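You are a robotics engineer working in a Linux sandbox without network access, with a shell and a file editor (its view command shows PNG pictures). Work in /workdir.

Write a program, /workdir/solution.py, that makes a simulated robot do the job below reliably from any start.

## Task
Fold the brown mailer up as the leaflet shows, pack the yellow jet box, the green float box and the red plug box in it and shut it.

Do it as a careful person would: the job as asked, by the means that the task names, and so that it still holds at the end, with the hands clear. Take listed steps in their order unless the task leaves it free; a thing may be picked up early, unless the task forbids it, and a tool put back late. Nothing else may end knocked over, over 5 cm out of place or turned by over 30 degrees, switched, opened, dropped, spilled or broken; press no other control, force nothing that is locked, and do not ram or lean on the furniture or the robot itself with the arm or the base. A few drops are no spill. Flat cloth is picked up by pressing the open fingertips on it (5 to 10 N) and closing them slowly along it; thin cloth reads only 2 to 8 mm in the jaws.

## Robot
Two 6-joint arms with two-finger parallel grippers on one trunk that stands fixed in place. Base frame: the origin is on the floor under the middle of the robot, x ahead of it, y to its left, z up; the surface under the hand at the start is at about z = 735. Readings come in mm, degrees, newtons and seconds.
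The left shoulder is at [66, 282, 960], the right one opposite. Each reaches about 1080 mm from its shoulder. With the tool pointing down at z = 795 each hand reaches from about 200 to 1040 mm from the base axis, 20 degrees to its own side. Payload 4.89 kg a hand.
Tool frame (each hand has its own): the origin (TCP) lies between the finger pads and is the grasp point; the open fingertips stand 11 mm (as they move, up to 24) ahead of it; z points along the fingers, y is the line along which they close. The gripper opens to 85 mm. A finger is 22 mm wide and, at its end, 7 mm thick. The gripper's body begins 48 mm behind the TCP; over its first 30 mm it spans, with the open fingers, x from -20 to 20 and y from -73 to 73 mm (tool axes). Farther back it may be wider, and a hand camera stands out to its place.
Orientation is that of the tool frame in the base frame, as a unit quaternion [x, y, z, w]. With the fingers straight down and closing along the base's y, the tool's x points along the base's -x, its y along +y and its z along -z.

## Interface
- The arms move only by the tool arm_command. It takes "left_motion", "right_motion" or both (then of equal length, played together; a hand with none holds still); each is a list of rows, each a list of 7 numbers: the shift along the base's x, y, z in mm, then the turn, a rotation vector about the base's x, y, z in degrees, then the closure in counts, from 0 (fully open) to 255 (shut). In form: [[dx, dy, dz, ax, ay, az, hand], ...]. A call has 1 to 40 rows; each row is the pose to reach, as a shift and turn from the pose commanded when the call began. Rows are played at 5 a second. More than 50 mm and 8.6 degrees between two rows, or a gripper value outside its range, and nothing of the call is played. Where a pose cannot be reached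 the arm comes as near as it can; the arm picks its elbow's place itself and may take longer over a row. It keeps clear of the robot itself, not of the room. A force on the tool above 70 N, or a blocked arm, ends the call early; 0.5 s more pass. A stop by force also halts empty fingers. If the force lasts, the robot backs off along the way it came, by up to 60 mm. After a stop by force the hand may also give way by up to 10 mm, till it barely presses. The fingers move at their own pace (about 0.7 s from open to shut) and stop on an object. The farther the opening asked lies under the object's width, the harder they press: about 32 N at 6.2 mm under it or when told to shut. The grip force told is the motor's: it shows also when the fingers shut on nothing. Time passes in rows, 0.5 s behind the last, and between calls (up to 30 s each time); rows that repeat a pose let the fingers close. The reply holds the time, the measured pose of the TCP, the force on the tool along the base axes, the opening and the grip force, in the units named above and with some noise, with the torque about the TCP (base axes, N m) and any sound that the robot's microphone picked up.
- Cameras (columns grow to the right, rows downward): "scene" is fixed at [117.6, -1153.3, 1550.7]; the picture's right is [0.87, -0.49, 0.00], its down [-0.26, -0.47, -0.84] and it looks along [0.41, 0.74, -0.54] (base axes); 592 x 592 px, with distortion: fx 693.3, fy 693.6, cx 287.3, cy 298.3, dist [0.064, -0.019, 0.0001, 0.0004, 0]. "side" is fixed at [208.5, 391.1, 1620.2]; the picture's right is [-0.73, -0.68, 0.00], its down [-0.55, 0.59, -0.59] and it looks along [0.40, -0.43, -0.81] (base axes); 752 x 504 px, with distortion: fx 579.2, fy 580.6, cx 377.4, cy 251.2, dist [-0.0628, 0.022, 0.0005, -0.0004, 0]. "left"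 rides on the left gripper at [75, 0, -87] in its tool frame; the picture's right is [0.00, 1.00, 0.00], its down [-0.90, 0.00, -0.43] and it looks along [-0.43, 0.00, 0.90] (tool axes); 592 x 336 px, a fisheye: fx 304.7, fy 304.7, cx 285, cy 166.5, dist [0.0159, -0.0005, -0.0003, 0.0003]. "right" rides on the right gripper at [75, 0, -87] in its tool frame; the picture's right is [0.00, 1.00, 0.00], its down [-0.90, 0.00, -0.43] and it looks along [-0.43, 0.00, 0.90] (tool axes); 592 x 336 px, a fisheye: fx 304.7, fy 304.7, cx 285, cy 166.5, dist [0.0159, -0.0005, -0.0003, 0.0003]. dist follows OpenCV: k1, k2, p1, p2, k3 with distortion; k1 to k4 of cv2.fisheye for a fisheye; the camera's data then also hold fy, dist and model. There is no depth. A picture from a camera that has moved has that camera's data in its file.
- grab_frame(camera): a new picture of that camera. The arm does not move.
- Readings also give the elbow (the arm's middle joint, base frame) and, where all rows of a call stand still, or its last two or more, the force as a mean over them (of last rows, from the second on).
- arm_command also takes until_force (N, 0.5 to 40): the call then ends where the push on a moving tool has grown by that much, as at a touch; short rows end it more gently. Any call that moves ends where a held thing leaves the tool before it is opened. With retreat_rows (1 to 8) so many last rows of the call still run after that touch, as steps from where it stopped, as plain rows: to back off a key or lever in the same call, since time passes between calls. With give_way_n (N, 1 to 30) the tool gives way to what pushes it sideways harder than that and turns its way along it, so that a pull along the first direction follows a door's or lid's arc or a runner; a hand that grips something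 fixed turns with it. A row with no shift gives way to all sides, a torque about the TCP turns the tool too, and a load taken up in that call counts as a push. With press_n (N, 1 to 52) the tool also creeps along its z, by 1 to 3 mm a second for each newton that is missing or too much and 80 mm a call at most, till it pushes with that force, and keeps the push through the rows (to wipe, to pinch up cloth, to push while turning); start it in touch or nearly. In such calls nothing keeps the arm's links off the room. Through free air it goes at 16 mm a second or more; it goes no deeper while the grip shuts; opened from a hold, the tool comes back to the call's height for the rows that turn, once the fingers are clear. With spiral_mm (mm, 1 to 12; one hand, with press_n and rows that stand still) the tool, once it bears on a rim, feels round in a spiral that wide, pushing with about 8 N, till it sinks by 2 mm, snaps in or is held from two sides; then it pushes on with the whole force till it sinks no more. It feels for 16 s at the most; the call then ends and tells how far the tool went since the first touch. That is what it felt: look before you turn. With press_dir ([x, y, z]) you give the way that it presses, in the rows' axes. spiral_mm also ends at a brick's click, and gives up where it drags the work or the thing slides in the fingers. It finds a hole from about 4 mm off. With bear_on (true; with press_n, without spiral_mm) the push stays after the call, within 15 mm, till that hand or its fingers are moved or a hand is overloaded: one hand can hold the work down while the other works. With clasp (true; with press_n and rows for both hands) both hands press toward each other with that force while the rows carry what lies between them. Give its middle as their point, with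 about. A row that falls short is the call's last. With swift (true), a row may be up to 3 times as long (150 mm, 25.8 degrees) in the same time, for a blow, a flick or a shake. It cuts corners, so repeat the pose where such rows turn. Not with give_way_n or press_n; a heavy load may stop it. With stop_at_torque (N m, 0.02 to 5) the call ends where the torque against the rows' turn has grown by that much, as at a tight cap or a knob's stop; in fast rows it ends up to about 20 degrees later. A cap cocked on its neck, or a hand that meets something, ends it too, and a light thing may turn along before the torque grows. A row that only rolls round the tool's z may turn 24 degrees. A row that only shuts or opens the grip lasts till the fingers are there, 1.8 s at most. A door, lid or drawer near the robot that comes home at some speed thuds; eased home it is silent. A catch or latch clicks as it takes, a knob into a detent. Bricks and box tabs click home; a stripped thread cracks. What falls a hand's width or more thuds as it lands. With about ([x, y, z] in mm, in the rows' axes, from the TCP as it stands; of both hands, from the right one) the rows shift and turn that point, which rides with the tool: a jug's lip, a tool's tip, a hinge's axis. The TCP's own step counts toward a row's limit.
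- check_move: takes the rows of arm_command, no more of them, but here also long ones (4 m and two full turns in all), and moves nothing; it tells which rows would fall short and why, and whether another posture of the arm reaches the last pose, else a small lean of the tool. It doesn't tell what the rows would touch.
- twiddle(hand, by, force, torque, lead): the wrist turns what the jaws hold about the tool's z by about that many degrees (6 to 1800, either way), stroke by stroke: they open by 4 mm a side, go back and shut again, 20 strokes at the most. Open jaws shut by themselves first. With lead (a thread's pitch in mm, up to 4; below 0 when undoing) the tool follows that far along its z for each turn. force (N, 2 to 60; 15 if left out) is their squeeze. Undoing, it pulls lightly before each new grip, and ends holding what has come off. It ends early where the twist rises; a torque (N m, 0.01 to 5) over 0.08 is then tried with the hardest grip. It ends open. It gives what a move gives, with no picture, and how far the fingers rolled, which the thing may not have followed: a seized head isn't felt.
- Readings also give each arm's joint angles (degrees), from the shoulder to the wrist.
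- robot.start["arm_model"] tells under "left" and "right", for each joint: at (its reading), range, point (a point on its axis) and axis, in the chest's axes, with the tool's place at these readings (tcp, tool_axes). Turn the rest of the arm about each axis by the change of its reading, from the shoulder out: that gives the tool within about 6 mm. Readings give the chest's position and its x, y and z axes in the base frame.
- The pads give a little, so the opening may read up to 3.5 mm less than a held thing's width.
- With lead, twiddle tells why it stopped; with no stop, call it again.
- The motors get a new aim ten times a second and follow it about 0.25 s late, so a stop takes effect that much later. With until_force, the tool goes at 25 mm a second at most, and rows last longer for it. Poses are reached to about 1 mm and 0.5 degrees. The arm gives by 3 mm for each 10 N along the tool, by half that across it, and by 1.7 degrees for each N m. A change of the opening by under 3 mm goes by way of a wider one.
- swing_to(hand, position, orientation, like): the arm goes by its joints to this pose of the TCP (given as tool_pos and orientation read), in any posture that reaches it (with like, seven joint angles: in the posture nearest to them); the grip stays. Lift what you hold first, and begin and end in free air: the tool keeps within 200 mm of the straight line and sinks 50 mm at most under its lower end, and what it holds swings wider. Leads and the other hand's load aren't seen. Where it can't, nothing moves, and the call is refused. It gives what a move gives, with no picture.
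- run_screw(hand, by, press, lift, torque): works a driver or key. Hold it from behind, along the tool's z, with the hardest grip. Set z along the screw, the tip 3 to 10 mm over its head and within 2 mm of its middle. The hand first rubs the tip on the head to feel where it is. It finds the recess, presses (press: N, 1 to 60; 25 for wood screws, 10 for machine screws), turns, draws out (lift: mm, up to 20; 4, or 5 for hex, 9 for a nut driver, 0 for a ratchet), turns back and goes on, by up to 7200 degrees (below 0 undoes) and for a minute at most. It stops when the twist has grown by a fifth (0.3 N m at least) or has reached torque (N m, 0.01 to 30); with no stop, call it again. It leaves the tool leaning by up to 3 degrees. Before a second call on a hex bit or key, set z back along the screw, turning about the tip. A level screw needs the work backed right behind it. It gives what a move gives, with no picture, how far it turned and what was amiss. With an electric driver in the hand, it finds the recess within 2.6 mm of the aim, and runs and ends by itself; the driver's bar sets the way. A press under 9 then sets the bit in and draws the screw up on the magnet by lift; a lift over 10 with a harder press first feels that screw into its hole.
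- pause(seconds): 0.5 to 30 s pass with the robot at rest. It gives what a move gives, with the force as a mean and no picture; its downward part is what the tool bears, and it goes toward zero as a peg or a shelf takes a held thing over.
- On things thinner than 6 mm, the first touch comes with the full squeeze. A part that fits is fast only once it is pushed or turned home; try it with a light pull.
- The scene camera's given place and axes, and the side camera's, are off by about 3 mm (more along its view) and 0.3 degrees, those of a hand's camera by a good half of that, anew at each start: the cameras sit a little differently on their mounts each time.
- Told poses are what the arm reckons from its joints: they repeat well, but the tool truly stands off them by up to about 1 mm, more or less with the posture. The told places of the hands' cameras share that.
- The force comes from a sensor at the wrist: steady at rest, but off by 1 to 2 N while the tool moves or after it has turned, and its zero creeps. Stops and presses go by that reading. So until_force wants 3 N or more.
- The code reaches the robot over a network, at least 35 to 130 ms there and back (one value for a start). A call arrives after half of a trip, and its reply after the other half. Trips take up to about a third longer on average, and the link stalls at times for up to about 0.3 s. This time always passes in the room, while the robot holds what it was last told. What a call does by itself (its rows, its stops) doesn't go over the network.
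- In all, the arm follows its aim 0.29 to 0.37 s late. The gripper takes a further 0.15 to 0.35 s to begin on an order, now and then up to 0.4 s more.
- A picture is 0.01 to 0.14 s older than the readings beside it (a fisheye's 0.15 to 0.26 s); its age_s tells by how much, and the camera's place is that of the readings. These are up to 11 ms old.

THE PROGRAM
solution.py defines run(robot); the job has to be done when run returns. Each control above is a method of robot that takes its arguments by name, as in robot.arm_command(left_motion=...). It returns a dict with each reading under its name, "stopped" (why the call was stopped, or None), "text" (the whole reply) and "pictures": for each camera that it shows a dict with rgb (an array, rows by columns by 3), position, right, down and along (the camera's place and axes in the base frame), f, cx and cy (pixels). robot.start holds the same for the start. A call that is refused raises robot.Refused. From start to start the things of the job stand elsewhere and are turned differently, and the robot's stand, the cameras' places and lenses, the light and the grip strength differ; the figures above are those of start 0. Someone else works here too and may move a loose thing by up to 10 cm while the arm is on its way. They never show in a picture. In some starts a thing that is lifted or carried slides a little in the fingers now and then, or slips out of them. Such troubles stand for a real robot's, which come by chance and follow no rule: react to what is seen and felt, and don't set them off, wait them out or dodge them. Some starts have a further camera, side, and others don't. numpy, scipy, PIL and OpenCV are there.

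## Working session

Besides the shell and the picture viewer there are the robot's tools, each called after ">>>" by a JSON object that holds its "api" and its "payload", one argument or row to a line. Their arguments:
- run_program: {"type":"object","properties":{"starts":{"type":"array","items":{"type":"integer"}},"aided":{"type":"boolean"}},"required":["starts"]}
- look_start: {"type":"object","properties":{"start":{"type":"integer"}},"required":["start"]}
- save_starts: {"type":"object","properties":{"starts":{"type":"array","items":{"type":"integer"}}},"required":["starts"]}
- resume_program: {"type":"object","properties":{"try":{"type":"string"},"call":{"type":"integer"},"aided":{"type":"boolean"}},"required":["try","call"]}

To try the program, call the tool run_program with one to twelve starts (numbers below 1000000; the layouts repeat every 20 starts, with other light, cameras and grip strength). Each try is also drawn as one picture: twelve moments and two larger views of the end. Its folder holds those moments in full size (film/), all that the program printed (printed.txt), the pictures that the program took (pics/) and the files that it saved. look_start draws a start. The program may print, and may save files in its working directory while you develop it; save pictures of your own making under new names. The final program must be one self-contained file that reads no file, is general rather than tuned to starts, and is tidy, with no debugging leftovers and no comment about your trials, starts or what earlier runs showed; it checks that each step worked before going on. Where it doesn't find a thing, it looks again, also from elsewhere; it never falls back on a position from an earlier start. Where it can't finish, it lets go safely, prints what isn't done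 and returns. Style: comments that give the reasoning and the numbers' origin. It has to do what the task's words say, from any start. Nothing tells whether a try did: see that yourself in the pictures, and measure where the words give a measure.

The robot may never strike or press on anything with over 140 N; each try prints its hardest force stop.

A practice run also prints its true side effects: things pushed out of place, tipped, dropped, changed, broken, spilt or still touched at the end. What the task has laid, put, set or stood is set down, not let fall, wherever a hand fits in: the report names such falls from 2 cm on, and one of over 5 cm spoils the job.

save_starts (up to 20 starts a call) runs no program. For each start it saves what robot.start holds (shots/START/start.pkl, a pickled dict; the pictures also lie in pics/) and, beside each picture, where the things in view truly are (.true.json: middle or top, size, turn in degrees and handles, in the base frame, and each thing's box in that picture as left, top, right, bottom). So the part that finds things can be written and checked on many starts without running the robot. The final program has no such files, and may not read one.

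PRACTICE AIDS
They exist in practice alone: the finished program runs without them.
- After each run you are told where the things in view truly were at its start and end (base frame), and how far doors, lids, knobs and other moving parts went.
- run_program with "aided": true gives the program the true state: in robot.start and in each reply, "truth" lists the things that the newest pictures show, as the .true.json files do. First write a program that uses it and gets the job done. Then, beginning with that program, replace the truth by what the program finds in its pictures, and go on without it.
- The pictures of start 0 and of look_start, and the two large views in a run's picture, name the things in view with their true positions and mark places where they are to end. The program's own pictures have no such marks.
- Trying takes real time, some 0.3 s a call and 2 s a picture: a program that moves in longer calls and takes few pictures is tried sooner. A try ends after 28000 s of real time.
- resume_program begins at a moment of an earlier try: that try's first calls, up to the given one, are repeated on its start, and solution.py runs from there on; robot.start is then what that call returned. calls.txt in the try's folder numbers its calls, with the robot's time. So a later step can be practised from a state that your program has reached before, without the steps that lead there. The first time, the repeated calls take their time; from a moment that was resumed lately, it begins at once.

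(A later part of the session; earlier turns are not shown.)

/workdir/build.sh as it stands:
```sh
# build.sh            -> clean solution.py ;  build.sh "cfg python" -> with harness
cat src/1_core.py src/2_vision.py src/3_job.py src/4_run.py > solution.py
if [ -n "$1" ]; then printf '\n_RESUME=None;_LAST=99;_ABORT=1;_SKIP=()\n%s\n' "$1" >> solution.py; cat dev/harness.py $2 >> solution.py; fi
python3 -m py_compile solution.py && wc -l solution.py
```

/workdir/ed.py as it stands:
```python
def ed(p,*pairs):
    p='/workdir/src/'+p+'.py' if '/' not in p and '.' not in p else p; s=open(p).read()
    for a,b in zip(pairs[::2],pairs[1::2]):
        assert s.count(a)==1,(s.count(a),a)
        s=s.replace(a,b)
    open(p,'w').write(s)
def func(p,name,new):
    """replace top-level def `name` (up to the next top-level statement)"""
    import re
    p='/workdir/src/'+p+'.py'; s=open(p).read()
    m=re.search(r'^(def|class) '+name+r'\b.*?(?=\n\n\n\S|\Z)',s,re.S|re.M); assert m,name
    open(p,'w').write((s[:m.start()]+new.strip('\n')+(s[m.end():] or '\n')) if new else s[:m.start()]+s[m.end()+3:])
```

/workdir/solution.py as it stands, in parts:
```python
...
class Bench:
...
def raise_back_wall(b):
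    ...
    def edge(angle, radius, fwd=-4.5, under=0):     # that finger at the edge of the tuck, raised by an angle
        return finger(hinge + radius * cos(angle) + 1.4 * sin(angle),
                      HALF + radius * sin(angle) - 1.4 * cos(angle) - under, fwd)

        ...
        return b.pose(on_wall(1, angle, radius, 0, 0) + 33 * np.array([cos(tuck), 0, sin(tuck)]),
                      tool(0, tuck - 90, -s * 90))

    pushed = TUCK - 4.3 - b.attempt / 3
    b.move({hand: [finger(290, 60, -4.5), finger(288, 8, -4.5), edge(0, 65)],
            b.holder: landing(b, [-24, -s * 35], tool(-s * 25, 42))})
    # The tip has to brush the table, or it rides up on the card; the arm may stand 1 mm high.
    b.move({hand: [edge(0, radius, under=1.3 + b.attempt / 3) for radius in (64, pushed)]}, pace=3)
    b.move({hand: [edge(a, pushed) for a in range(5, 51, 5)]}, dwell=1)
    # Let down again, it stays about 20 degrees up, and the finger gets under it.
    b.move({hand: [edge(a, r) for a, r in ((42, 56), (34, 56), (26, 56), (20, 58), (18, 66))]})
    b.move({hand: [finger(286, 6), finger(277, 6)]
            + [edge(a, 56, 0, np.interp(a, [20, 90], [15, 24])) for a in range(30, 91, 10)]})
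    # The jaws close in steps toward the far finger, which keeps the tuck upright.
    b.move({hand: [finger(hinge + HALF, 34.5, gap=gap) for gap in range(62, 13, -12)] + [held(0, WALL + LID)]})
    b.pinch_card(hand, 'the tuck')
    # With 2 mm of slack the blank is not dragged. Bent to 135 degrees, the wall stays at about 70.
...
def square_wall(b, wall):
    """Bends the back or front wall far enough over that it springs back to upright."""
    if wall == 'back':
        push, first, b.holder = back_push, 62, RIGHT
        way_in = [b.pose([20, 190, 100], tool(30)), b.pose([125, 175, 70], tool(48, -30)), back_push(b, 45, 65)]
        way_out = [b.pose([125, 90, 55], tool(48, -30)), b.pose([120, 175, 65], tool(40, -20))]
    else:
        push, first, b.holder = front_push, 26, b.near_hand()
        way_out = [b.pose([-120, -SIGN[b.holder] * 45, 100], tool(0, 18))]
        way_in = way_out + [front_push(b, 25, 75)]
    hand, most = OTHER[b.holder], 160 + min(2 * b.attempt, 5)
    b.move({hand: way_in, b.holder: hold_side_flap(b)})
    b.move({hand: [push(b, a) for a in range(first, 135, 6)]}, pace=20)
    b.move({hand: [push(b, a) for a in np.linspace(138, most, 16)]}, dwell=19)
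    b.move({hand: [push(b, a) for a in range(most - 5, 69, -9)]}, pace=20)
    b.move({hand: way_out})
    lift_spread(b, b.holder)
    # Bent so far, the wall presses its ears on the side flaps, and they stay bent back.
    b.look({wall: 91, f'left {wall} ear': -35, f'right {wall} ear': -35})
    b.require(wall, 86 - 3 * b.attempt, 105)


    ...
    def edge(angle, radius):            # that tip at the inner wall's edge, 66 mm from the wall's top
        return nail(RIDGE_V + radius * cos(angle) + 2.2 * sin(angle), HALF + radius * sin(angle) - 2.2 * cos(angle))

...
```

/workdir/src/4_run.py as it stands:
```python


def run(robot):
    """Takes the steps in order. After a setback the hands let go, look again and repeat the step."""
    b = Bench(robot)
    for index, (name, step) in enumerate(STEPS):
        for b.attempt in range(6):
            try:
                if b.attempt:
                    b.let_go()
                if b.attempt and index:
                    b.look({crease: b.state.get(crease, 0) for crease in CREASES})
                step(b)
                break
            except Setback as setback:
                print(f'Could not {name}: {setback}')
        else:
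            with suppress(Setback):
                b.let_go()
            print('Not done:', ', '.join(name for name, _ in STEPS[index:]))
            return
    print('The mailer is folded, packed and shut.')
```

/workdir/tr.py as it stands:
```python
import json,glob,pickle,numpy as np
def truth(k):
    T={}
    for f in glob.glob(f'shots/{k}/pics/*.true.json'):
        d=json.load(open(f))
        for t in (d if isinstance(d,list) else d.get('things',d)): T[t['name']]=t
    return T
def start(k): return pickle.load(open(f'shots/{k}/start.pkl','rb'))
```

>>> {"api": "run_program", "payload": {
  "starts": [1004,1012,3012,3005,3007,3002],
  "aided": true
}}

```text
start 1004: the program ran to its end; ended at 239 s after 116 calls; force stops 0; side effects: none; picture: runs/050_start1004/film.png
truly, at the start (base frame, mm): brown mailer middle [562.0, -25.0, 736.0], turned -94.0 degrees; yellow jet box middle [810.0, 238.0, 743.0], turned -166.0 degrees; brown mailer inside top [566.0, -26.0, 738.0], turned -94.0 degrees; green float box middle [646.0, 343.0, 747.0], turned 105.0 degrees; red plug box middle [647.0, -239.0, 746.0], turned 112.0 degrees; brown mailer left inner wall middle [576.0, 166.0, 736.0], turned to 0.0 degrees (shut 90.0, open 0.0); brown mailer right inner wall middle [547.0, -217.0, 736.0], turned to 0.0 degrees (shut 90.0, open 0.0); brown mailer right wall top middle [550.0, -182.0, 736.0], turned to 0.0 degrees (shut 90.0, open 0.0); brown mailer left wall top middle [573.0, 131.0, 736.0], turned to 0.0 degrees (shut 90.0, open 0.0); brown mailer right outer wall middle [553.0, -146.0, 736.0], turned to -0.0 degrees (shut 90.0, open 0.0); brown mailer right front ear middle [469.0, -127.0, 736.0], turned to -0.0 degrees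 (shut 90.0, open 0.0); brown mailer left outer wall middle [571.0, 95.0, 736.0], turned to -0.0 degrees (shut 90.0, open 0.0); brown mailer left back ear middle [655.0, 77.0, 736.0], turned to 0.0 degrees (shut 90.0, open 0.0); brown mailer right back ear middle [638.0, -140.0, 736.0], turned to 0.0 degrees (shut 90.0, open 0.0); brown mailer left lid wing middle [740.0, 63.0, 736.0], turned to 0.0 degrees (shut 90.0, open 0.0); brown mailer front wall middle [476.0, -19.0, 736.0], turned to -0.0 degrees (shut 90.0, open 0.0)
truly, at the end (base frame, mm): brown mailer middle [564.0, 36.0, 737.0], turned -89.0 degrees; yellow jet box middle [849.0, 255.0, 743.0], turned 179.0 degrees; brown mailer inside top [568.0, 36.0, 738.0], turned -89.0 degrees; green float box middle [679.0, 386.0, 747.0], turned -180.0 degrees; red plug box middle [700.0, -275.0, 746.0], turned 180.0 degrees; brown mailer left lid wing middle [606.0, 138.0, 854.0], turned to 0.4 degrees (shut 90.0, open 0.0); brown mailer right lid wing middle [611.0, -64.0, 854.0], turned to 0.4 degrees (shut 90.0, open 0.0); brown mailer tuck flap middle [597.0, 37.0, 934.0], turned to 10.8 degrees (shut 90.0, open 0.0); brown mailer left inner wall middle [559.0, 228.0, 736.0], turned to 0.8 degrees (shut 90.0, open 0.0); brown mailer right inner wall middle [568.0, -156.0, 737.0], turned to 0.7 degrees (shut 90.0, open 0.0); brown mailer right front ear middle [499.0, -70.0, 768.0], turned to -36.1 degrees (shut 90.0, open 0.0); brown mailer left front ear middle [494.0, 139.0, 768.0], turned to -36.1 degrees (shut 90.0, open 0.0); brown mailer left wall top middle [560.0, 193.0, 737.0], turned to -0.8 degrees (shut 90.0, open 0.0); brown mailer right wall top middle [568.0, -121.0, 737.0], turned to -0.8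 degrees (shut 90.0, open 0.0); brown mailer left back ear middle [627.0, 142.0, 769.0], turned to -36.2 degrees (shut 90.0, open 0.0); brown mailer right back ear middle [632.0, -66.0, 768.0], turned to -36.2 degrees (shut 90.0, open 0.0)
truly, parts that move: brown mailer left inner wall turns from 90 (shut) to 0 (open) degrees: 0 at the start, 0 to 0.9 on the way, 0.8 at the end; brown mailer right inner wall turns from 90 (shut) to 0 (open) degrees: 0 at the start, 0 to 0.9 on the way, 0.7 at the end; brown mailer right wall top turns from 90 (shut) to 0 (open) degrees: 0 at the start, -0.8 to 0 on the way, -0.8 at the end; brown mailer left wall top turns from 90 (shut) to 0 (open) degrees: 0 at the start, -0.8 to 0 on the way, -0.8 at the end; brown mailer right outer wall turns from 90 (shut) to 0 (open) degrees: -0 at the start, -0 to 0.3 on the way, 0.1 at the end; brown mailer right front ear turns from 90 (shut) to 0 (open) degrees: -0 at the start, -73.6 to 0.4 on the way, -36.1 at the end; brown mailer left outer wall turns from 90 (shut) to 0 (open) degrees: -0 at the start, -0 to 0.1 on the way, 0.1 at the end; brown mailer left back ear turns from 90 (shut) to 0 (open) degrees: 0 at the start, -74.5 to 0.4 on the way, -36.2 at the end

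start 1012: the program ran to its end; ended at 215 s after 104 calls; force stops 0; side effects: none; picture: runs/050_start1012/film.png
truly, at the start (base frame, mm): brown mailer middle [545.0, -15.0, 736.0], turned -69.0 degrees; yellow jet box middle [498.0, 269.0, 743.0], turned 94.0 degrees; brown mailer inside top [548.0, -14.0, 738.0], turned -69.0 degrees; green float box middle [780.0, 346.0, 747.0], turned 125.0 degrees; red plug box middle [582.0, -302.0, 746.0], turned 124.0 degrees; brown mailer right inner wall middle [615.0, -194.0, 736.0], turned to 0.0 degrees (shut 90.0, open 0.0); brown mailer right wall top middle [602.0, -161.0, 736.0], turned to 0.0 degrees (shut 90.0, open 0.0); brown mailer right outer wall middle [589.0, -128.0, 736.0], turned to -0.0 degrees (shut 90.0, open 0.0); brown mailer left inner wall middle [474.0, 164.0, 736.0], turned to 0.0 degrees (shut 90.0, open 0.0); brown mailer right front ear middle [505.0, -147.0, 736.0], turned to -0.0 degrees (shut 90.0, open 0.0); brown mailer right back ear middle [663.0, -85.0, 736.0], turned to 0.0 degrees (shut 90.0, open 0.0); brown mailer left wall top middle [487.0, 131.0, 736.0], turned to 0.0 degrees (shut 90.0, open 0.0); brown mailer left back ear middle [584.0, 117.0, 736.0], turned to 0.0 degrees (shut 90.0, open 0.0); brown mailer left outer wall middle [500.0, 98.0, 736.0], turned to -0.0 degrees (shut 90.0, open 0.0); mailer leaflet middle [796.0, -423.0, 868.0], turned -83.0 degrees; brown mailer left lid wing middle [667.0, 141.0, 736.0], turned to 0.0 degrees (shut 90.0, open 0.0)
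truly, at the end (base frame, mm): brown mailer middle [520.0, 13.0, 737.0], turned -88.0 degrees; yellow jet box middle [505.0, 390.0, 743.0], turned 180.0 degrees; brown mailer inside top [524.0, 14.0, 738.0], turned -88.0 degrees; green float box middle [780.0, 346.0, 747.0], turned 125.0 degrees; red plug box middle [601.0, -350.0, 746.0], turned 180.0 degrees; brown mailer right lid wing middle [570.0, -86.0, 854.0], turned to 0.3 degrees (shut 90.0, open 0.0); brown mailer left lid wing middle [561.0, 116.0, 854.0], turned to 0.3 degrees (shut 90.0, open 0.0); brown mailer right inner wall middle [528.0, -179.0, 737.0], turned to 0.8 degrees (shut 90.0, open 0.0); brown mailer left inner wall middle [512.0, 205.0, 736.0], turned to 0.9 degrees (shut 90.0, open 0.0); brown mailer tuck flap middle [554.0, 15.0, 934.0], turned to 10.8 degrees (shut 90.0, open 0.0); brown mailer right front ear middle [457.0, -93.0, 768.0], turned to -37.5 degrees (shut 90.0, open 0.0); brown mailer left front ear middle [449.0, 114.0, 768.0], turned to -37.5 degrees (shut 90.0, open 0.0); brown mailer right wall top middle [527.0, -143.0, 737.0], turned to -0.9 degrees (shut 90.0, open 0.0); brown mailer left wall top middle [513.0, 170.0, 737.0], turned to -0.9 degrees (shut 90.0, open 0.0); brown mailer right back ear middle [590.0, -88.0, 768.0], turned to -35.7 degrees (shut 90.0, open 0.0); brown mailer left back ear middle [581.0, 120.0, 768.0], turned to -35.7 degrees (shut 90.0, open 0.0)
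truly, parts that move: brown mailer right inner wall turns from 90 (shut) to 0 (open) degrees: 0 at the start, 0 to 1 on the way, 0.8 at the end; brown mailer right wall top turns from 90 (shut) to 0 (open) degrees: 0 at the start, -0.9 to 0 on the way, -0.9 at the end; brown mailer right outer wall turns from 90 (shut) to 0 (open) degrees: -0 at the start, -0 to 0.1 on the way, 0.1 at the end; brown mailer left inner wall turns from 90 (shut) to 0 (open) degrees: 0 at the start, 0 to 1 on the way, 0.9 at the end; brown mailer right front ear turns from 90 (shut) to 0 (open) degrees: -0 at the start, -74.8 to -0 on the way, -37.5 at the end; brown mailer right back ear turns from 90 (shut) to 0 (open) degrees: 0 at the start, -73.9 to 0.1 on the way, -35.7 at the end; brown mailer left wall top turns from 90 (shut) to 0 (open) degrees: 0 at the start, -0.9 to 0 on the way, -0.9 at the end; brown mailer left back ear turns from 90 (shut) to 0 (open) degrees: 0 at the start, -73.9 to 0.1 on the way, -35.7 at the end

start 3012: the program ran to its end; ended at 245 s after 128 calls; force stops 0; side effects: none; picture: runs/050_start3012/film.png
truly, at the start (base frame, mm): brown mailer middle [545.0, -15.0, 736.0], turned -69.0 degrees; yellow jet box middle [498.0, 269.0, 743.0], turned 94.0 degrees; brown mailer inside top [548.0, -14.0, 738.0], turned -69.0 degrees; green float box middle [780.0, 346.0, 747.0], turned 125.0 degrees; red plug box middle [582.0, -302.0, 746.0], turned 124.0 degrees; brown mailer right front ear middle [505.0, -147.0, 736.0], turned to -0.0 degrees (shut 90.0, open 0.0); brown mailer left lid wing middle [667.0, 141.0, 736.0], turned to 0.0 degrees (shut 90.0, open 0.0); brown mailer right outer wall middle [589.0,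 -128.0, 736.0], turned to -0.0 degrees (shut 90.0, open 0.0); brown mailer right wall top middle [602.0, -161.0, 736.0], turned to 0.0 degrees (shut 90.0, open 0.0); brown mailer right inner wall middle [615.0, -194.0, 736.0], turned to 0.0 degrees (shut 90.0, open 0.0); brown mailer front wall middle [464.0, -46.0, 736.0], turned to 0.0 degrees (shut 90.0, open 0.0); brown mailer right back ear middle [663.0, -85.0, 736.0], turned to 0.0 degrees (shut 90.0, open 0.0); brown mailer left back ear middle [584.0, 117.0, 736.0], turned to 0.0 degrees (shut 90.0, open 0.0); brown mailer back wall middle [625.0, 17.0, 736.0], turned to -0.0 degrees (shut 90.0, open 0.0); brown mailer left inner wall middle [474.0, 164.0, 736.0], turned to 0.0 degrees (shut 90.0, open 0.0); brown mailer tuck flap middle [780.0, 77.0, 736.0], turned to -0.0 degrees (shut 90.0, open 0.0)
truly, at the end (base frame, mm): brown mailer middle [522.0, 6.0, 737.0], turned -86.0 degrees; yellow jet box middle [505.0, 380.0, 743.0], turned 180.0 degrees; brown mailer inside top [526.0, 6.0, 738.0], turned -86.0 degrees; green float box middle [780.0, 346.0, 747.0], turned 125.0 degrees; red plug box middle [578.0, -364.0, 746.0], turned 178.0 degrees; brown mailer left lid wing middle [560.0, 109.0, 854.0], turned to 0.1 degrees (shut 90.0, open 0.0); brown mailer right lid wing middle [573.0, -92.0, 854.0], turned to 0.1 degrees (shut 90.0, open 0.0); brown mailer left inner wall middle [510.0, 197.0, 737.0], turned to 0.8 degrees (shut 90.0, open 0.0); brown mailer right inner wall middle [534.0, -186.0, 737.0], turned to 0.8 degrees (shut 90.0, open 0.0); brown mailer right front ear middle [462.0, -102.0, 768.0], turned to -36.7 degrees (shut 90.0, open 0.0); brown mailer tuck flap middle [554.0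, 8.0, 933.0], turned to 11.5 degrees (shut 90.0, open 0.0); brown mailer left front ear middle [448.0, 105.0, 768.0], turned to -36.7 degrees (shut 90.0, open 0.0); brown mailer left wall top middle [512.0, 162.0, 737.0], turned to -0.8 degrees (shut 90.0, open 0.0); brown mailer right wall top middle [532.0, -151.0, 737.0], turned to -0.8 degrees (shut 90.0, open 0.0); brown mailer left back ear middle [581.0, 114.0, 769.0], turned to -36.3 degrees (shut 90.0, open 0.0); brown mailer right back ear middle [594.0, -94.0, 769.0], turned to -36.3 degrees (shut 90.0, open 0.0)
truly, parts that move: brown mailer right front ear turns from 90 (shut) to 0 (open) degrees: -0 at the start, -74.3 to -0 on the way, -36.7 at the end; brown mailer left lid wing turns from 90 (shut) to 0 (open) degrees: 0 at the start, 0 to 0.1 on the way, 0.1 at the end; brown mailer right outer wall turns from 90 (shut) to 0 (open) degrees: -0 at the start, -0 to 0.1 on the way, 0.1 at the end; brown mailer right wall top turns from 90 (shut) to 0 (open) degrees: 0 at the start, -0.9 to 0 on the way, -0.8 at the end; brown mailer right inner wall turns from 90 (shut) to 0 (open) degrees: 0 at the start, 0 to 1 on the way, 0.8 at the end; brown mailer front wall turns from 90 (shut) to 0 (open) degrees: 0 at the start, 0 to 161.7 on the way, 92.5 at the end; brown mailer right back ear turns from 90 (shut) to 0 (open) degrees: 0 at the start, -74.4 to 0.1 on the way, -36.3 at the end; brown mailer left back ear turns from 90 (shut) to 0 (open) degrees: 0 at the start, -74.4 to 0.1 on the way, -36.3 at the end
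Could not lay the blank ready: stopped in row 8 (right hand): the held thing left the tool; the commanded pose is now the measured one

start 3005: the program ran to its end; ended at 251 s after 128 calls; force stops 0; side effects: none; picture: runs/050_start3005/film.png
truly, at the start (base frame, mm): brown mailer middle [621.0, 161.0, 736.0], turned -134.0 degrees; yellow jet box middle [486.0, 317.0, 743.0], turned -45.0 degrees; brown mailer inside top [624.0, 158.0, 738.0], turned -134.0 degrees; green float box middle [640.0, 396.0, 747.0], turned -118.0 degrees; red plug box middle [552.0, -269.0, 746.0], turned 122.0 degrees; brown mailer right lid wing middle [673.0, -32.0, 736.0], turned to 0.0 degrees (shut 90.0, open 0.0); brown mailer right back ear middle [606.0, 23.0, 736.0], turned to 0.0 degrees (shut 90.0, open 0.0); brown mailer lid middle [744.0, 40.0, 736.0], turned to -0.0 degrees (shut 90.0, open 0.0); brown mailer tuck flap middle [802.0, -17.0, 736.0], turned to -0.0 degrees (shut 90.0, open 0.0); brown mailer left front ear middle [637.0, 298.0, 736.0], turned to -0.0 degrees (shut 90.0, open 0.0); brown mailer right wall top middle [511.0, 49.0, 736.0], turned to 0.0 degrees (shut 90.0, open 0.0); brown mailer back wall middle [683.0, 100.0, 736.0], turned to -0.0 degrees (shut 90.0, open 0.0); brown mailer right inner wall middle [487.0, 23.0, 736.0], turned to 0.0 degrees (shut 90.0, open 0.0); brown mailer right outer wall middle [537.0, 74.0, 736.0], turned to -0.0 degrees (shut 90.0, open 0.0); mailer leaflet middle [741.0, -347.0, 868.0], turned -89.0 degrees; brown mailer front wall middle [560.0, 221.0, 736.0], turned to 0.0 degrees (shut 90.0, open 0.0)
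truly, at the end (base frame, mm): brown mailer middle [478.0, 92.0, 737.0], turned -92.0 degrees; yellow jet box middle [526.0, 455.0, 743.0], turned 0.0 degrees; brown mailer inside top [482.0, 91.0, 738.0], turned -92.0 degrees; green float box middle [648.0, 449.0, 747.0], turned -179.0 degrees; red plug box middle [552.0, -269.0, 746.0], turned 122.0 degrees; brown mailer left lid wing middle [525.0, 191.0, 854.0], turned to 0.4 degrees (shut 90.0, open 0.0); brown mailer right lid wing middle [519.0, -11.0, 854.0], turned to 0.2 degrees (shut 90.0, open 0.0); brown mailer right inner wall middle [472.0, -100.0, 737.0], turned to 0.8 degrees (shut 90.0, open 0.0); brown mailer left inner wall middle [484.0, 284.0, 737.0], turned to 0.9 degrees (shut 90.0, open 0.0); brown mailer tuck flap middle [509.0, 91.0, 933.0], turned to 11.2 degrees (shut 90.0, open 0.0); brown mailer right front ear middle [408.0, -10.0, 768.0], turned to -37.6 degrees (shut 90.0, open 0.0); brown mailer left front ear middle [414.0, 197.0, 768.0], turned to -37.6 degrees (shut 90.0, open 0.0); brown mailer right wall top middle [473.0, -65.0, 737.0], turned to -0.9 degrees (shut 90.0, open 0.0); brown mailer left wall top middle [483.0, 248.0, 737.0], turned to -1.0 degrees (shut 90.0, open 0.0); brown mailer left back ear middle [547.0, 193.0, 769.0], turned to -37.3 degrees (shut 90.0, open 0.0); brown mailer right back ear middle [541.0, -14.0, 769.0], turned to -37.3 degrees (shut 90.0, open 0.0)
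truly, parts that move: brown mailer right lid wing turns from 90 (shut) to 0 (open) degrees: 0 at the start, 0 to 0.2 on the way, 0.2 at the end; brown mailer right back ear turns from 90 (shut) to 0 (open) degrees: 0 at the start, -75.7 to 0.3 on the way, -37.3 at the end; brown mailer lid turns from 90 (shut) to 0 (open) degrees: -0 at the start, -0 to 6.3 on the way, 0.8 at the end; brown mailer tuck flap turns from 90 (shut) to 0 (open) degrees: -0 at the start, -11.1 to 89.2 on the way, 11.2 at the end; brown mailer left front ear turns from 90 (shut) to 0 (open) degrees: -0 at the start, -75.4 to -0 on the way, -37.6 at the end; brown mailer right wall top turns from 90 (shut) to 0 (open) degrees: 0 at the start, -1 to 0 on the way, -0.9 at the end; brown mailer back wall turns from 90 (shut) to 0 (open) degrees: -0 at the start, -0 to 161.9 on the way, 94.5 at the end; brown mailer right inner wall turns from 90 (shut) to 0 (open) degrees: 0 at the start, 0 to 1.1 on the way, 0.8 at the end

start 3007: the program ran to its end; ended at 371 s after 182 calls; force stops 0; side effects: none; picture: runs/050_start3007/film.png
truly, at the start (base frame, mm): brown mailer middle [640.0, -17.0, 736.0], turned 141.0 degrees; yellow jet box middle [795.0, 95.0, 743.0], turned -68.0 degrees; brown mailer inside top [638.0, -20.0, 738.0], turned 141.0 degrees; green float box middle [558.0, 214.0, 747.0], turned -176.0 degrees; red plug box middle [554.0, -410.0, 746.0], turned -62.0 degrees; brown mailer left lid wing middle [611.0, -214.0, 736.0], turned to 0.0 degrees (shut 90.0, open 0.0); brown mailer tuck flap middle [482.0, -214.0, 736.0], turned to -0.0 degrees (shut 90.0, open 0.0); brown mailer lid middle [533.0, -151.0, 736.0], turned to -0.0 degrees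 (shut 90.0, open 0.0); brown mailer left back ear middle [671.0, -152.0, 736.0], turned to 0.0 degrees (shut 90.0, open 0.0); brown mailer back wall middle [586.0, -85.0, 736.0], turned to -0.0 degrees (shut 90.0, open 0.0); mailer leaflet middle [833.0, -444.0, 868.0], turned -88.0 degrees; brown mailer right lid wing middle [454.0, -87.0, 736.0], turned to 0.0 degrees (shut 90.0, open 0.0); brown mailer left outer wall middle [734.0, -93.0, 736.0], turned to -0.0 degrees (shut 90.0, open 0.0); brown mailer left wall top middle [762.0, -116.0, 736.0], turned to 0.0 degrees (shut 90.0, open 0.0); brown mailer left inner wall middle [790.0, -138.0, 736.0], turned to 0.0 degrees (shut 90.0, open 0.0); brown mailer right front ear middle [609.0, 117.0, 736.0], turned to -0.0 degrees (shut 90.0, open 0.0)
truly, at the end (base frame, mm): brown mailer middle [522.0, -10.0, 737.0], turned -93.0 degrees; yellow jet box middle [859.0, 310.0, 743.0], turned -1.0 degrees; brown mailer inside top [526.0, -10.0, 738.0], turned -93.0 degrees; green float box middle [570.0, 355.0, 747.0], turned -180.0 degrees; red plug box middle [554.0, -410.0, 746.0], turned -62.0 degrees; brown mailer left lid wing middle [572.0, 88.0, 854.0], turned to 0.1 degrees (shut 90.0, open 0.0); brown mailer right lid wing middle [561.0, -113.0, 854.0], turned to 0.3 degrees (shut 90.0, open 0.0); brown mailer left inner wall middle [531.0, 182.0, 737.0], turned to -0.0 degrees (shut 90.0, open 0.0); brown mailer right inner wall middle [512.0, -202.0, 737.0], turned to 0.8 degrees (shut 90.0, open 0.0); brown mailer left front ear middle [460.0, 97.0, 768.0], turned to -37.3 degrees (shut 90.0, open 0.0); brown mailer tuck flap middle [554.0, -12.0, 933.0], turned to 11.5 degrees (shut 90.0, open 0.0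); brown mailer right front ear middle [450.0, -111.0, 768.0], turned to -37.3 degrees (shut 90.0, open 0.0); brown mailer left wall top middle [530.0, 146.0, 737.0], turned to -0.0 degrees (shut 90.0, open 0.0); brown mailer right wall top middle [514.0, -167.0, 737.0], turned to -0.8 degrees (shut 90.0, open 0.0); brown mailer left back ear middle [593.0, 90.0, 769.0], turned to -36.6 degrees (shut 90.0, open 0.0); brown mailer right back ear middle [582.0, -117.0, 769.0], turned to -36.6 degrees (shut 90.0, open 0.0)
truly, parts that move: brown mailer left lid wing turns from 90 (shut) to 0 (open) degrees: 0 at the start, 0 to 0.1 on the way, 0.1 at the end; brown mailer tuck flap turns from 90 (shut) to 0 (open) degrees: -0 at the start, -10.4 to 88.3 on the way, 11.5 at the end; brown mailer lid turns from 90 (shut) to 0 (open) degrees: -0 at the start, -0 to 5.6 on the way, 0.7 at the end; brown mailer left back ear turns from 90 (shut) to 0 (open) degrees: 0 at the start, -75 to 0.1 on the way, -36.6 at the end; brown mailer back wall turns from 90 (shut) to 0 (open) degrees: -0 at the start, -0 to 161.7 on the way, 94.2 at the end; brown mailer right lid wing turns from 90 (shut) to 0 (open) degrees: 0 at the start, 0 to 0.4 on the way, 0.3 at the end; brown mailer left outer wall turns from 90 (shut) to 0 (open) degrees: -0 at the start, -0 to 0.4 on the way, 0 at the end; brown mailer left wall top turns from 90 (shut) to 0 (open) degrees: 0 at the start, 0 to 0 on the way, -0 at the end

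start 3002: the program ran to its end; ended at 242 s after 118 calls; force stops 0; side effects: none; picture: runs/050_start3002/film.png
truly, at the start (base frame, mm): brown mailer middle [700.0, 43.0, 736.0], turned -98.0 degrees; yellow jet box middle [862.0, 292.0, 743.0], turned 70.0 degrees; brown mailer inside top [704.0, 43.0, 738.0], turned -98.0 degrees; green float box middle [699.0, 459.0, 747.0], turned -29.0 degrees; red plug box middle [716.0, -252.0, 746.0], turned 12.0 degrees; brown mailer right front ear middle [601.0, -53.0, 736.0], turned to -0.0 degrees (shut 90.0, open 0.0); brown mailer right wall top middle [679.0, -112.0, 736.0], turned to 0.0 degrees (shut 90.0, open 0.0); brown mailer right outer wall middle [684.0, -77.0, 736.0], turned to -0.0 degrees (shut 90.0, open 0.0); brown mailer right inner wall middle [674.0, -147.0, 736.0], turned to 0.0 degrees (shut 90.0, open 0.0); brown mailer front wall middle [615.0, 55.0, 736.0], turned to 0.0 degrees (shut 90.0, open 0.0); brown mailer left inner wall middle [726.0, 233.0, 736.0], turned to 0.0 degrees (shut 90.0, open 0.0); brown mailer left wall top middle [722.0, 198.0, 736.0], turned to 0.0 degrees (shut 90.0, open 0.0); brown mailer left front ear middle [631.0, 162.0, 736.0], turned to -0.0 degrees (shut 90.0, open 0.0); brown mailer right back ear middle [770.0, -76.0, 736.0], turned to 0.0 degrees (shut 90.0, open 0.0); brown mailer left outer wall middle [717.0, 163.0, 736.0], turned to -0.0 degrees (shut 90.0, open 0.0); brown mailer back wall middle [786.0, 31.0, 736.0], turned to -0.0 degrees (shut 90.0, open 0.0)
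truly, at the end (base frame, mm): brown mailer middle [646.0, 122.0, 737.0], turned -89.0 degrees; yellow jet box middle [859.0, 400.0, 743.0], turned 0.0 degrees; brown mailer inside top [650.0, 122.0, 738.0], turned -89.0 degrees; green float box middle [695.0, 491.0, 747.0], turned 0.0 degrees; red plug box middle [741.0, -284.0, 746.0], turned 0.0 degrees; brown mailer left lid wing middle [691.0, 224.0, 854.0], turned to 0.4 degrees (shut 90.0, open 0.0); brown mailer right lid wing middle [695.0, 22.0, 854.0], turned to 0.4 degrees (shut 90.0, open 0.0); brown mailer right front ear middle [582.0, 16.0, 768.0], turned to -33.2 degrees (shut 90.0, open 0.0); brown mailer right inner wall middle [650.0, -70.0, 737.0], turned to 0.6 degrees (shut 90.0, open 0.0); brown mailer left inner wall middle [643.0, 314.0, 737.0], turned to 0.6 degrees (shut 90.0, open 0.0); brown mailer left front ear middle [578.0, 226.0, 768.0], turned to -33.2 degrees (shut 90.0, open 0.0); brown mailer tuck flap middle [682.0, 123.0, 934.0], turned to 11.9 degrees (shut 90.0, open 0.0); brown mailer right wall top middle [649.0, -35.0, 737.0], turned to -0.7 degrees (shut 90.0, open 0.0); brown mailer left wall top middle [643.0, 279.0, 737.0], turned to -0.6 degrees (shut 90.0, open 0.0); brown mailer left back ear middle [711.0, 228.0, 768.0], turned to -35.8 degrees (shut 90.0, open 0.0); brown mailer right back ear middle [714.0, 19.0, 768.0], turned to -35.8 degrees (shut 90.0, open 0.0)
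truly, parts that move: brown mailer right front ear turns from 90 (shut) to 0 (open) degrees: -0 at the start, -69.3 to -0 on the way, -33.2 at the end; brown mailer right wall top turns from 90 (shut) to 0 (open) degrees: 0 at the start, -0.7 to 0 on the way, -0.7 at the end; brown mailer right outer wall turns from 90 (shut) to 0 (open) degrees: -0 at the start, -0 to 0.3 on the way, 0.3 at the end; brown mailer right inner wall turns from 90 (shut) to 0 (open) degrees: 0 at the start, 0 to 0.8 on the way, 0.6 at the end; brown mailer front wall turns from 90 (shut) to 0 (open) degrees: 0 at the start, 0 to 160.4 on the way, 91.5 at the end; brown mailer left inner wall turns from 90 (shut) to 0 (open) degrees: 0 at the start, 0 to 0.9 on the way, 0.6 at the end; brown mailer left wall top turns from 90 (shut) to 0 (open) degrees: 0 at the start, -0.8 to 0 on the way, -0.6 at the end; brown mailer left front ear turns from 90 (shut) to 0 (open) degrees: -0 at the start, -69.3 to -0 on the way, -33.2 at the end
```

```bash
cd /workdir && for r in runs/050_start*; do echo == $r; grep raise_back $r/log.txt | sed -n 2,3p | cut -c1-200 ; grep -e "square_wall+14" $r/log.txt | grep -o -e " B=[0-9]*" -e " F=[0-9]*" | tr -d '\n'; echo; done
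```

```text
== runs/050_start1004
79 raise_back_w+26 t=137 |l[242,1,-6] e[2.6,0.8,1.6] F[11,1,-2] o78.0 yaw=1
80 raise_back_w+27 t=140 |l[223,0,38] e[1.8,0.4,2.0] F[7,3,-1] o77.7 x=561 T=43
 B=94 F=92
== runs/050_start1012
67 raise_back_w+26 t=116 |l[242,1,-7] e[2.7,0.6,0.9] F[8,-2,0] o77.2 y=14
68 raise_back_w+27 t=119 |l[223,0,37] e[1.7,0.4,1.3] F[5,1,2] o76.8 x=518 T=43
 B=94 F=93
== runs/050_start3002
81 raise_back_w+26 t=140 |l[242,2,-7] e[2.4,1.6,0.9] F[8,-2,-5] o78.4 
82 raise_back_w+27 t=143 |l[223,1,37] e[1.5,1.2,1.6] F[5,-1,-2] o78.0 x=641 Lid=2 T=42
 B=94 F=92
== runs/050_start3005
91 raise_back_w+26 t=155 |l[242,1,-7] e[2.6,0.8,0.8] F[9,0,-1] o78.0 
92 raise_back_w+27 t=158 |l[222,1,36] e[1.1,1.1,0.7] F[4,2,0] o77.6 x=476 T=47
 B=95 F=93
== runs/050_start3007
145 raise_back_w+26 t=274 |r[243,-1,-7] e[3.1,-0.6,0.9] F[12,-1,-1] o78.1 y=-10
146 raise_back_w+27 t=277 |r[223,-1,36] e[1.6,-0.8,0.8] F[10,-3,0] o77.8 x=519 T=43
 B=94 F=93
== runs/050_start3012
91 raise_back_w+26 t=150 |l[242,1,-7] e[2.6,0.7,1.2] F[11,1,0] o78.0 
92 raise_back_w+27 t=152 |l[221,0,36] e[-0.2,0.4,0.3] F[1,1,0] o76.5 x=519 yaw=3 T=15
 B=94 F=92
```

```bash
cd /workdir && python3 - <<'E'
from ed import *
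ed('3_job',"np.linspace(138, most, 16)]}, dwell=19)","np.linspace(138, most, 16)]}, dwell=15)",
"[edge(a, pushed) for a in range(5, 51, 5)]","[edge(a, pushed - a / 60) for a in range(5, 51, 5)]")
E
sh build.sh; python3 fake.py 2>/dev/null | tail -3; awk 'length>118' solution.py; cp solution.py bak/solution_051.py; rm -rf bak/src_051; cp -r src bak/src_051
```

```text
1283 solution.py
fold the left wing : the fingers measure 0.0 mm, not the lid
fold the tuck : the fingers measure 0.0 mm, not the tuck
shut the lid : the mailer does not look as it should
```

>>> {"api": "run_program", "payload": {
  "starts": [2000,2001,2002,2005,2007,2009,2013,2014,2016,2018,2019,2008]
}}

```text
start 2000: the program ran to its end; ended at 657 s after 329 calls; force stops 0; side effects: none; picture: runs/051_start2000/film.png
truly, at the start (base frame, mm): brown mailer middle [636.0, -62.0, 736.0], turned -79.0 degrees; yellow jet box middle [610.0, 318.0, 743.0], turned 139.0 degrees; brown mailer inside top [640.0, -62.0, 738.0], turned -79.0 degrees; green float box middle [765.0, 219.0, 747.0], turned -18.0 degrees; red plug box middle [721.0, -391.0, 746.0], turned 62.0 degrees; brown mailer left inner wall middle [601.0, 127.0, 736.0], turned to 0.0 degrees (shut 90.0, open 0.0); brown mailer right front ear middle [572.0, -185.0, 736.0], turned to -0.0 degrees (shut 90.0, open 0.0); brown mailer left wall top middle [607.0, 92.0, 736.0], turned to 0.0 degrees (shut 90.0, open 0.0); brown mailer right outer wall middle [658.0, -181.0, 736.0], turned to -0.0 degrees (shut 90.0, open 0.0); brown mailer right wall top middle [664.0, -217.0, 736.0], turned to 0.0 degrees (shut 90.0, open 0.0); brown mailer left outer wall middle [614.0, 57.0, 736.0], turned to -0.0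 degrees (shut 90.0, open 0.0); brown mailer right inner wall middle [671.0, -251.0, 736.0], turned to 0.0 degrees (shut 90.0, open 0.0); brown mailer front wall middle [551.0, -78.0, 736.0], turned to 0.0 degrees (shut 90.0, open 0.0); brown mailer left front ear middle [532.0, 29.0, 736.0], turned to -0.0 degrees (shut 90.0, open 0.0); brown mailer left back ear middle [700.0, 60.0, 736.0], turned to 0.0 degrees (shut 90.0, open 0.0); brown mailer right back ear middle [739.0, -154.0, 736.0], turned to 0.0 degrees (shut 90.0, open 0.0)
truly, at the end (base frame, mm): brown mailer middle [607.0, 89.0, 736.0], turned -87.0 degrees; yellow jet box middle [608.0, 106.0, 746.0], turned -177.0 degrees; brown mailer inside top [611.0, 90.0, 738.0], turned -87.0 degrees; green float box middle [608.0, 106.0, 767.0], turned 3.0 degrees; red plug box middle [611.0, 62.0, 749.0], turned 3.0 degrees; brown mailer left wall top middle [602.0, 175.0, 801.0], turned to 92.7 degrees (shut 90.0, open 0.0); brown mailer right wall top middle [612.0, 4.0, 801.0], turned to 92.3 degrees (shut 90.0, open 0.0); brown mailer left outer wall middle [602.0, 178.0, 769.0], turned to 89.6 degrees (shut 90.0, open 0.0); brown mailer left lid wing middle [606.0, 166.0, 775.0], turned to 91.0 degrees (shut 90.0, open 0.0); brown mailer right outer wall middle [612.0, 1.0, 769.0], turned to 89.6 degrees (shut 90.0, open 0.0); brown mailer left front ear middle [572.0, 173.0, 768.0], turned to 89.5 degrees (shut 90.0, open 0.0); brown mailer left inner wall middle [603.0, 171.0, 769.0], turned to 86.7 degrees (shut 90.0, open 0.0); brown mailer right lid wing middle [614.0, 13.0, 775.0], turned to 90.1 degrees (shut 90.0, open 0.0); brown mailer right front ear middle [581.0, 3.0, 768.0], turned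 to 89.5 degrees (shut 90.0, open 0.0); brown mailer left back ear middle [633.0, 176.0, 768.0], turned to 89.5 degrees (shut 90.0, open 0.0); brown mailer right inner wall middle [611.0, 8.0, 769.0], turned to 87.1 degrees (shut 90.0, open 0.0)
truly, parts that move: brown mailer left inner wall turns from 90 (shut) to 0 (open) degrees: 0 at the start, 0 to 131.4 on the way, 86.7 at the end; brown mailer right front ear turns from 90 (shut) to 0 (open) degrees: -0 at the start, -70.1 to 160.9 on the way, 89.5 at the end; brown mailer left wall top turns from 90 (shut) to 0 (open) degrees: 0 at the start, -0.8 to 92.9 on the way, 92.7 at the end; brown mailer right outer wall turns from 90 (shut) to 0 (open) degrees: -0 at the start, -0 to 90.4 on the way, 89.6 at the end; brown mailer right wall top turns from 90 (shut) to 0 (open) degrees: 0 at the start, -0.8 to 92.5 on the way, 92.3 at the end; brown mailer left outer wall turns from 90 (shut) to 0 (open) degrees: -0 at the start, -0 to 90.5 on the way, 89.6 at the end; brown mailer right inner wall turns from 90 (shut) to 0 (open) degrees: 0 at the start, 0 to 110.2 on the way, 87.1 at the end; brown mailer front wall turns from 90 (shut) to 0 (open) degrees: 0 at the start, 0 to 160.8 on the way, 89.5 at the end
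Could not pack the green float box: stopped in row 18 (left hand): the held thing left the tool; the commanded pose is now the measured one
The mailer is folded, packed and shut.

start 2001: the program ran to its end; ended at 602 s after 299 calls; force stops 0; side effects: none; picture: runs/051_start2001/film.png
truly, at the start (base frame, mm): brown mailer middle [734.0, 43.0, 736.0], turned -101.0 degrees; yellow jet box middle [776.0, 414.0, 743.0], turned 51.0 degrees; brown mailer inside top [738.0, 42.0, 738.0], turned -101.0 degrees; green float box middle [585.0, 206.0, 747.0], turned 27.0 degrees; red plug box middle [745.0, -287.0, 746.0], turned 130.0 degrees; brown mailer right inner wall middle [697.0, -146.0, 736.0], turned to 0.0 degrees (shut 90.0, open 0.0); brown mailer right wall top middle [704.0, -111.0, 736.0], turned to 0.0 degrees (shut 90.0, open 0.0); brown mailer right front ear middle [630.0, -47.0, 736.0], turned to -0.0 degrees (shut 90.0, open 0.0); brown mailer right outer wall middle [711.0, -76.0, 736.0], turned to -0.0 degrees (shut 90.0, open 0.0); brown mailer left front ear middle [672.0, 166.0, 736.0], turned to -0.0 degrees (shut 90.0, open 0.0); brown mailer left inner wall middle [771.0, 231.0, 736.0], turned to 0.0 degrees (shut 90.0, open 0.0); brown mailer left wall top middle [764.0, 197.0, 736.0], turned to 0.0 degrees (shut 90.0, open 0.0); brown mailer right back ear middle [797.0, -80.0, 736.0], turned to 0.0 degrees (shut 90.0, open 0.0); brown mailer left outer wall middle [757.0, 162.0, 736.0], turned to -0.0 degrees (shut 90.0, open 0.0); brown mailer front wall middle [649.0, 60.0, 736.0], turned to 0.0 degrees (shut 90.0, open 0.0); brown mailer right lid wing middle [883.0, -89.0, 736.0], turned to 0.0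 degrees (shut 90.0, open 0.0)
truly, at the end (base frame, mm): brown mailer middle [609.0, 93.0, 736.0], turned -90.0 degrees; yellow jet box middle [614.0, 111.0, 746.0], turned 0.0 degrees; brown mailer inside top [613.0, 93.0, 738.0], turned -90.0 degrees; green float box middle [614.0, 111.0, 767.0], turned 0.0 degrees; red plug box middle [614.0, 60.0, 749.0], turned 179.0 degrees; brown mailer left wall top middle [610.0, 178.0, 801.0], turned to 93.2 degrees (shut 90.0, open 0.0); brown mailer right wall top middle [609.0, 8.0, 801.0], turned to 92.3 degrees (shut 90.0, open 0.0); brown mailer left outer wall middle [610.0, 182.0, 769.0], turned to 89.6 degrees (shut 90.0, open 0.0); brown mailer right outer wall middle [609.0, 5.0, 769.0], turned to 89.6 degrees (shut 90.0, open 0.0); brown mailer left lid wing middle [613.0, 170.0, 776.0], turned to 90.1 degrees (shut 90.0, open 0.0); brown mailer right lid wing middle [613.0, 17.0, 776.0], turned to 91.4 degrees (shut 90.0, open 0.0); brown mailer left front ear middle [580.0, 179.0, 768.0], turned to 89.5 degrees (shut 90.0, open 0.0); brown mailer left inner wall middle [610.0, 175.0, 769.0], turned to 86.2 degrees (shut 90.0, open 0.0); brown mailer right inner wall middle [609.0, 12.0, 769.0], turned to 87.1 degrees (shut 90.0, open 0.0); brown mailer right front ear middle [579.0, 8.0, 768.0], turned to 89.5 degrees (shut 90.0, open 0.0); brown mailer left back ear middle [640.0, 178.0, 768.0], turned to 89.5 degrees (shut 90.0, open 0.0)
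truly, parts that move: brown mailer right inner wall turns from 90 (shut) to 0 (open) degrees: 0 at the start, 0 to 109.3 on the way, 87.1 at the end; brown mailer right wall top turns from 90 (shut) to 0 (open) degrees: 0 at the start, -0.8 to 95.2 on the way, 92.3 at the end; brown mailer right front ear turns from 90 (shut) to 0 (open) degrees: -0 at the start, -71.1 to 158.8 on the way, 89.5 at the end; brown mailer right outer wall turns from 90 (shut) to 0 (open) degrees: -0 at the start, -0 to 90.4 on the way, 89.6 at the end; brown mailer left front ear turns from 90 (shut) to 0 (open) degrees: -0 at the start, -71.1 to 159.1 on the way, 89.5 at the end; brown mailer left inner wall turns from 90 (shut) to 0 (open) degrees: 0 at the start, 0 to 101.7 on the way, 86.2 at the end; brown mailer left wall top turns from 90 (shut) to 0 (open) degrees: 0 at the start, -0.8 to 95.8 on the way, 93.2 at the end; brown mailer right back ear turns from 90 (shut) to 0 (open) degrees: 0 at the start, -70 to 152.2 on the way, 89.5 at the end
The mailer is folded, packed and shut.

start 2002: the program ran to its end; ended at 643 s after 304 calls; force stops 0; side effects: none; picture: runs/051_start2002/film.png
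truly, at the start (base frame, mm): brown mailer middle [700.0, 43.0, 736.0], turned -98.0 degrees; yellow jet box middle [862.0, 292.0, 743.0], turned 70.0 degrees; brown mailer inside top [704.0, 43.0, 738.0], turned -98.0 degrees; green float box middle [699.0, 459.0, 747.0], turned -29.0 degrees; red plug box middle [716.0, -252.0, 746.0], turned 12.0 degrees; brown mailer left front ear middle [631.0, 162.0, 736.0], turned to -0.0 degrees (shut 90.0, open 0.0); brown mailer left inner wall middle [726.0, 233.0, 736.0], turned to 0.0 degrees (shut 90.0, open 0.0); brown mailer left wall top middle [722.0, 198.0, 736.0], turned to 0.0 degrees (shut 90.0, open 0.0); brown mailer right front ear middle [601.0, -53.0, 736.0], turned to -0.0 degrees (shut 90.0, open 0.0); brown mailer left outer wall middle [717.0, 163.0, 736.0], turned to -0.0 degrees (shut 90.0, open 0.0); brown mailer right inner wall middle [674.0, -147.0, 736.0], turned to 0.0 degrees (shut 90.0, open 0.0); brown mailer right wall top middle [679.0, -112.0, 736.0], turned to 0.0 degrees (shut 90.0, open 0.0); brown mailer right outer wall middle [684.0, -77.0, 736.0], turned to -0.0 degrees (shut 90.0, open 0.0); brown mailer front wall middle [615.0, 55.0, 736.0], turned to 0.0 degrees (shut 90.0, open 0.0); brown mailer right back ear middle [770.0, -76.0, 736.0], turned to 0.0 degrees (shut 90.0, open 0.0); brown mailer left back ear middle [799.0, 139.0, 736.0], turned to 0.0 degrees (shut 90.0, open 0.0)
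truly, at the end (base frame, mm): brown mailer middle [650.0, 120.0, 736.0], turned -92.0 degrees; yellow jet box middle [653.0, 136.0, 746.0], turned -3.0 degrees; brown mailer inside top [654.0, 120.0, 738.0], turned -92.0 degrees; green float box middle [653.0, 137.0, 767.0], turned -1.0 degrees; red plug box middle [652.0, 91.0, 749.0], turned -2.0 degrees; brown mailer right wall top middle [648.0, 35.0, 801.0], turned to 90.7 degrees (shut 90.0, open 0.0); brown mailer left wall top middle [652.0, 205.0, 801.0], turned to 91.9 degrees (shut 90.0, open 0.0); brown mailer right outer wall middle [648.0, 31.0, 769.0], turned to 89.6 degrees (shut 90.0, open 0.0); brown mailer left outer wall middle [652.0, 208.0, 769.0], turned to 89.6 degrees (shut 90.0, open 0.0); brown mailer right lid wing middle [649.0, 43.0, 776.0], turned to 90.6 degrees (shut 90.0, open 0.0); brown mailer left lid wing middle [653.0, 196.0, 776.0], turned to 91.1 degrees (shut 90.0, open 0.0); brown mailer right front ear middle [617.0, 36.0, 768.0], turned to 89.5 degrees (shut 90.0, open 0.0); brown mailer right inner wall middle [648.0, 39.0, 769.0], turned to 88.7 degrees (shut 90.0, open 0.0); brown mailer left front ear middle [622.0, 206.0, 768.0], turned to 89.5 degrees (shut 90.0, open 0.0); brown mailer left inner wall middle [652.0, 201.0, 769.0], turned to 87.4 degrees (shut 90.0, open 0.0); brown mailer right back ear middle [677.0, 34.0, 767.0], turned to 89.5 degrees (shut 90.0, open 0.0)
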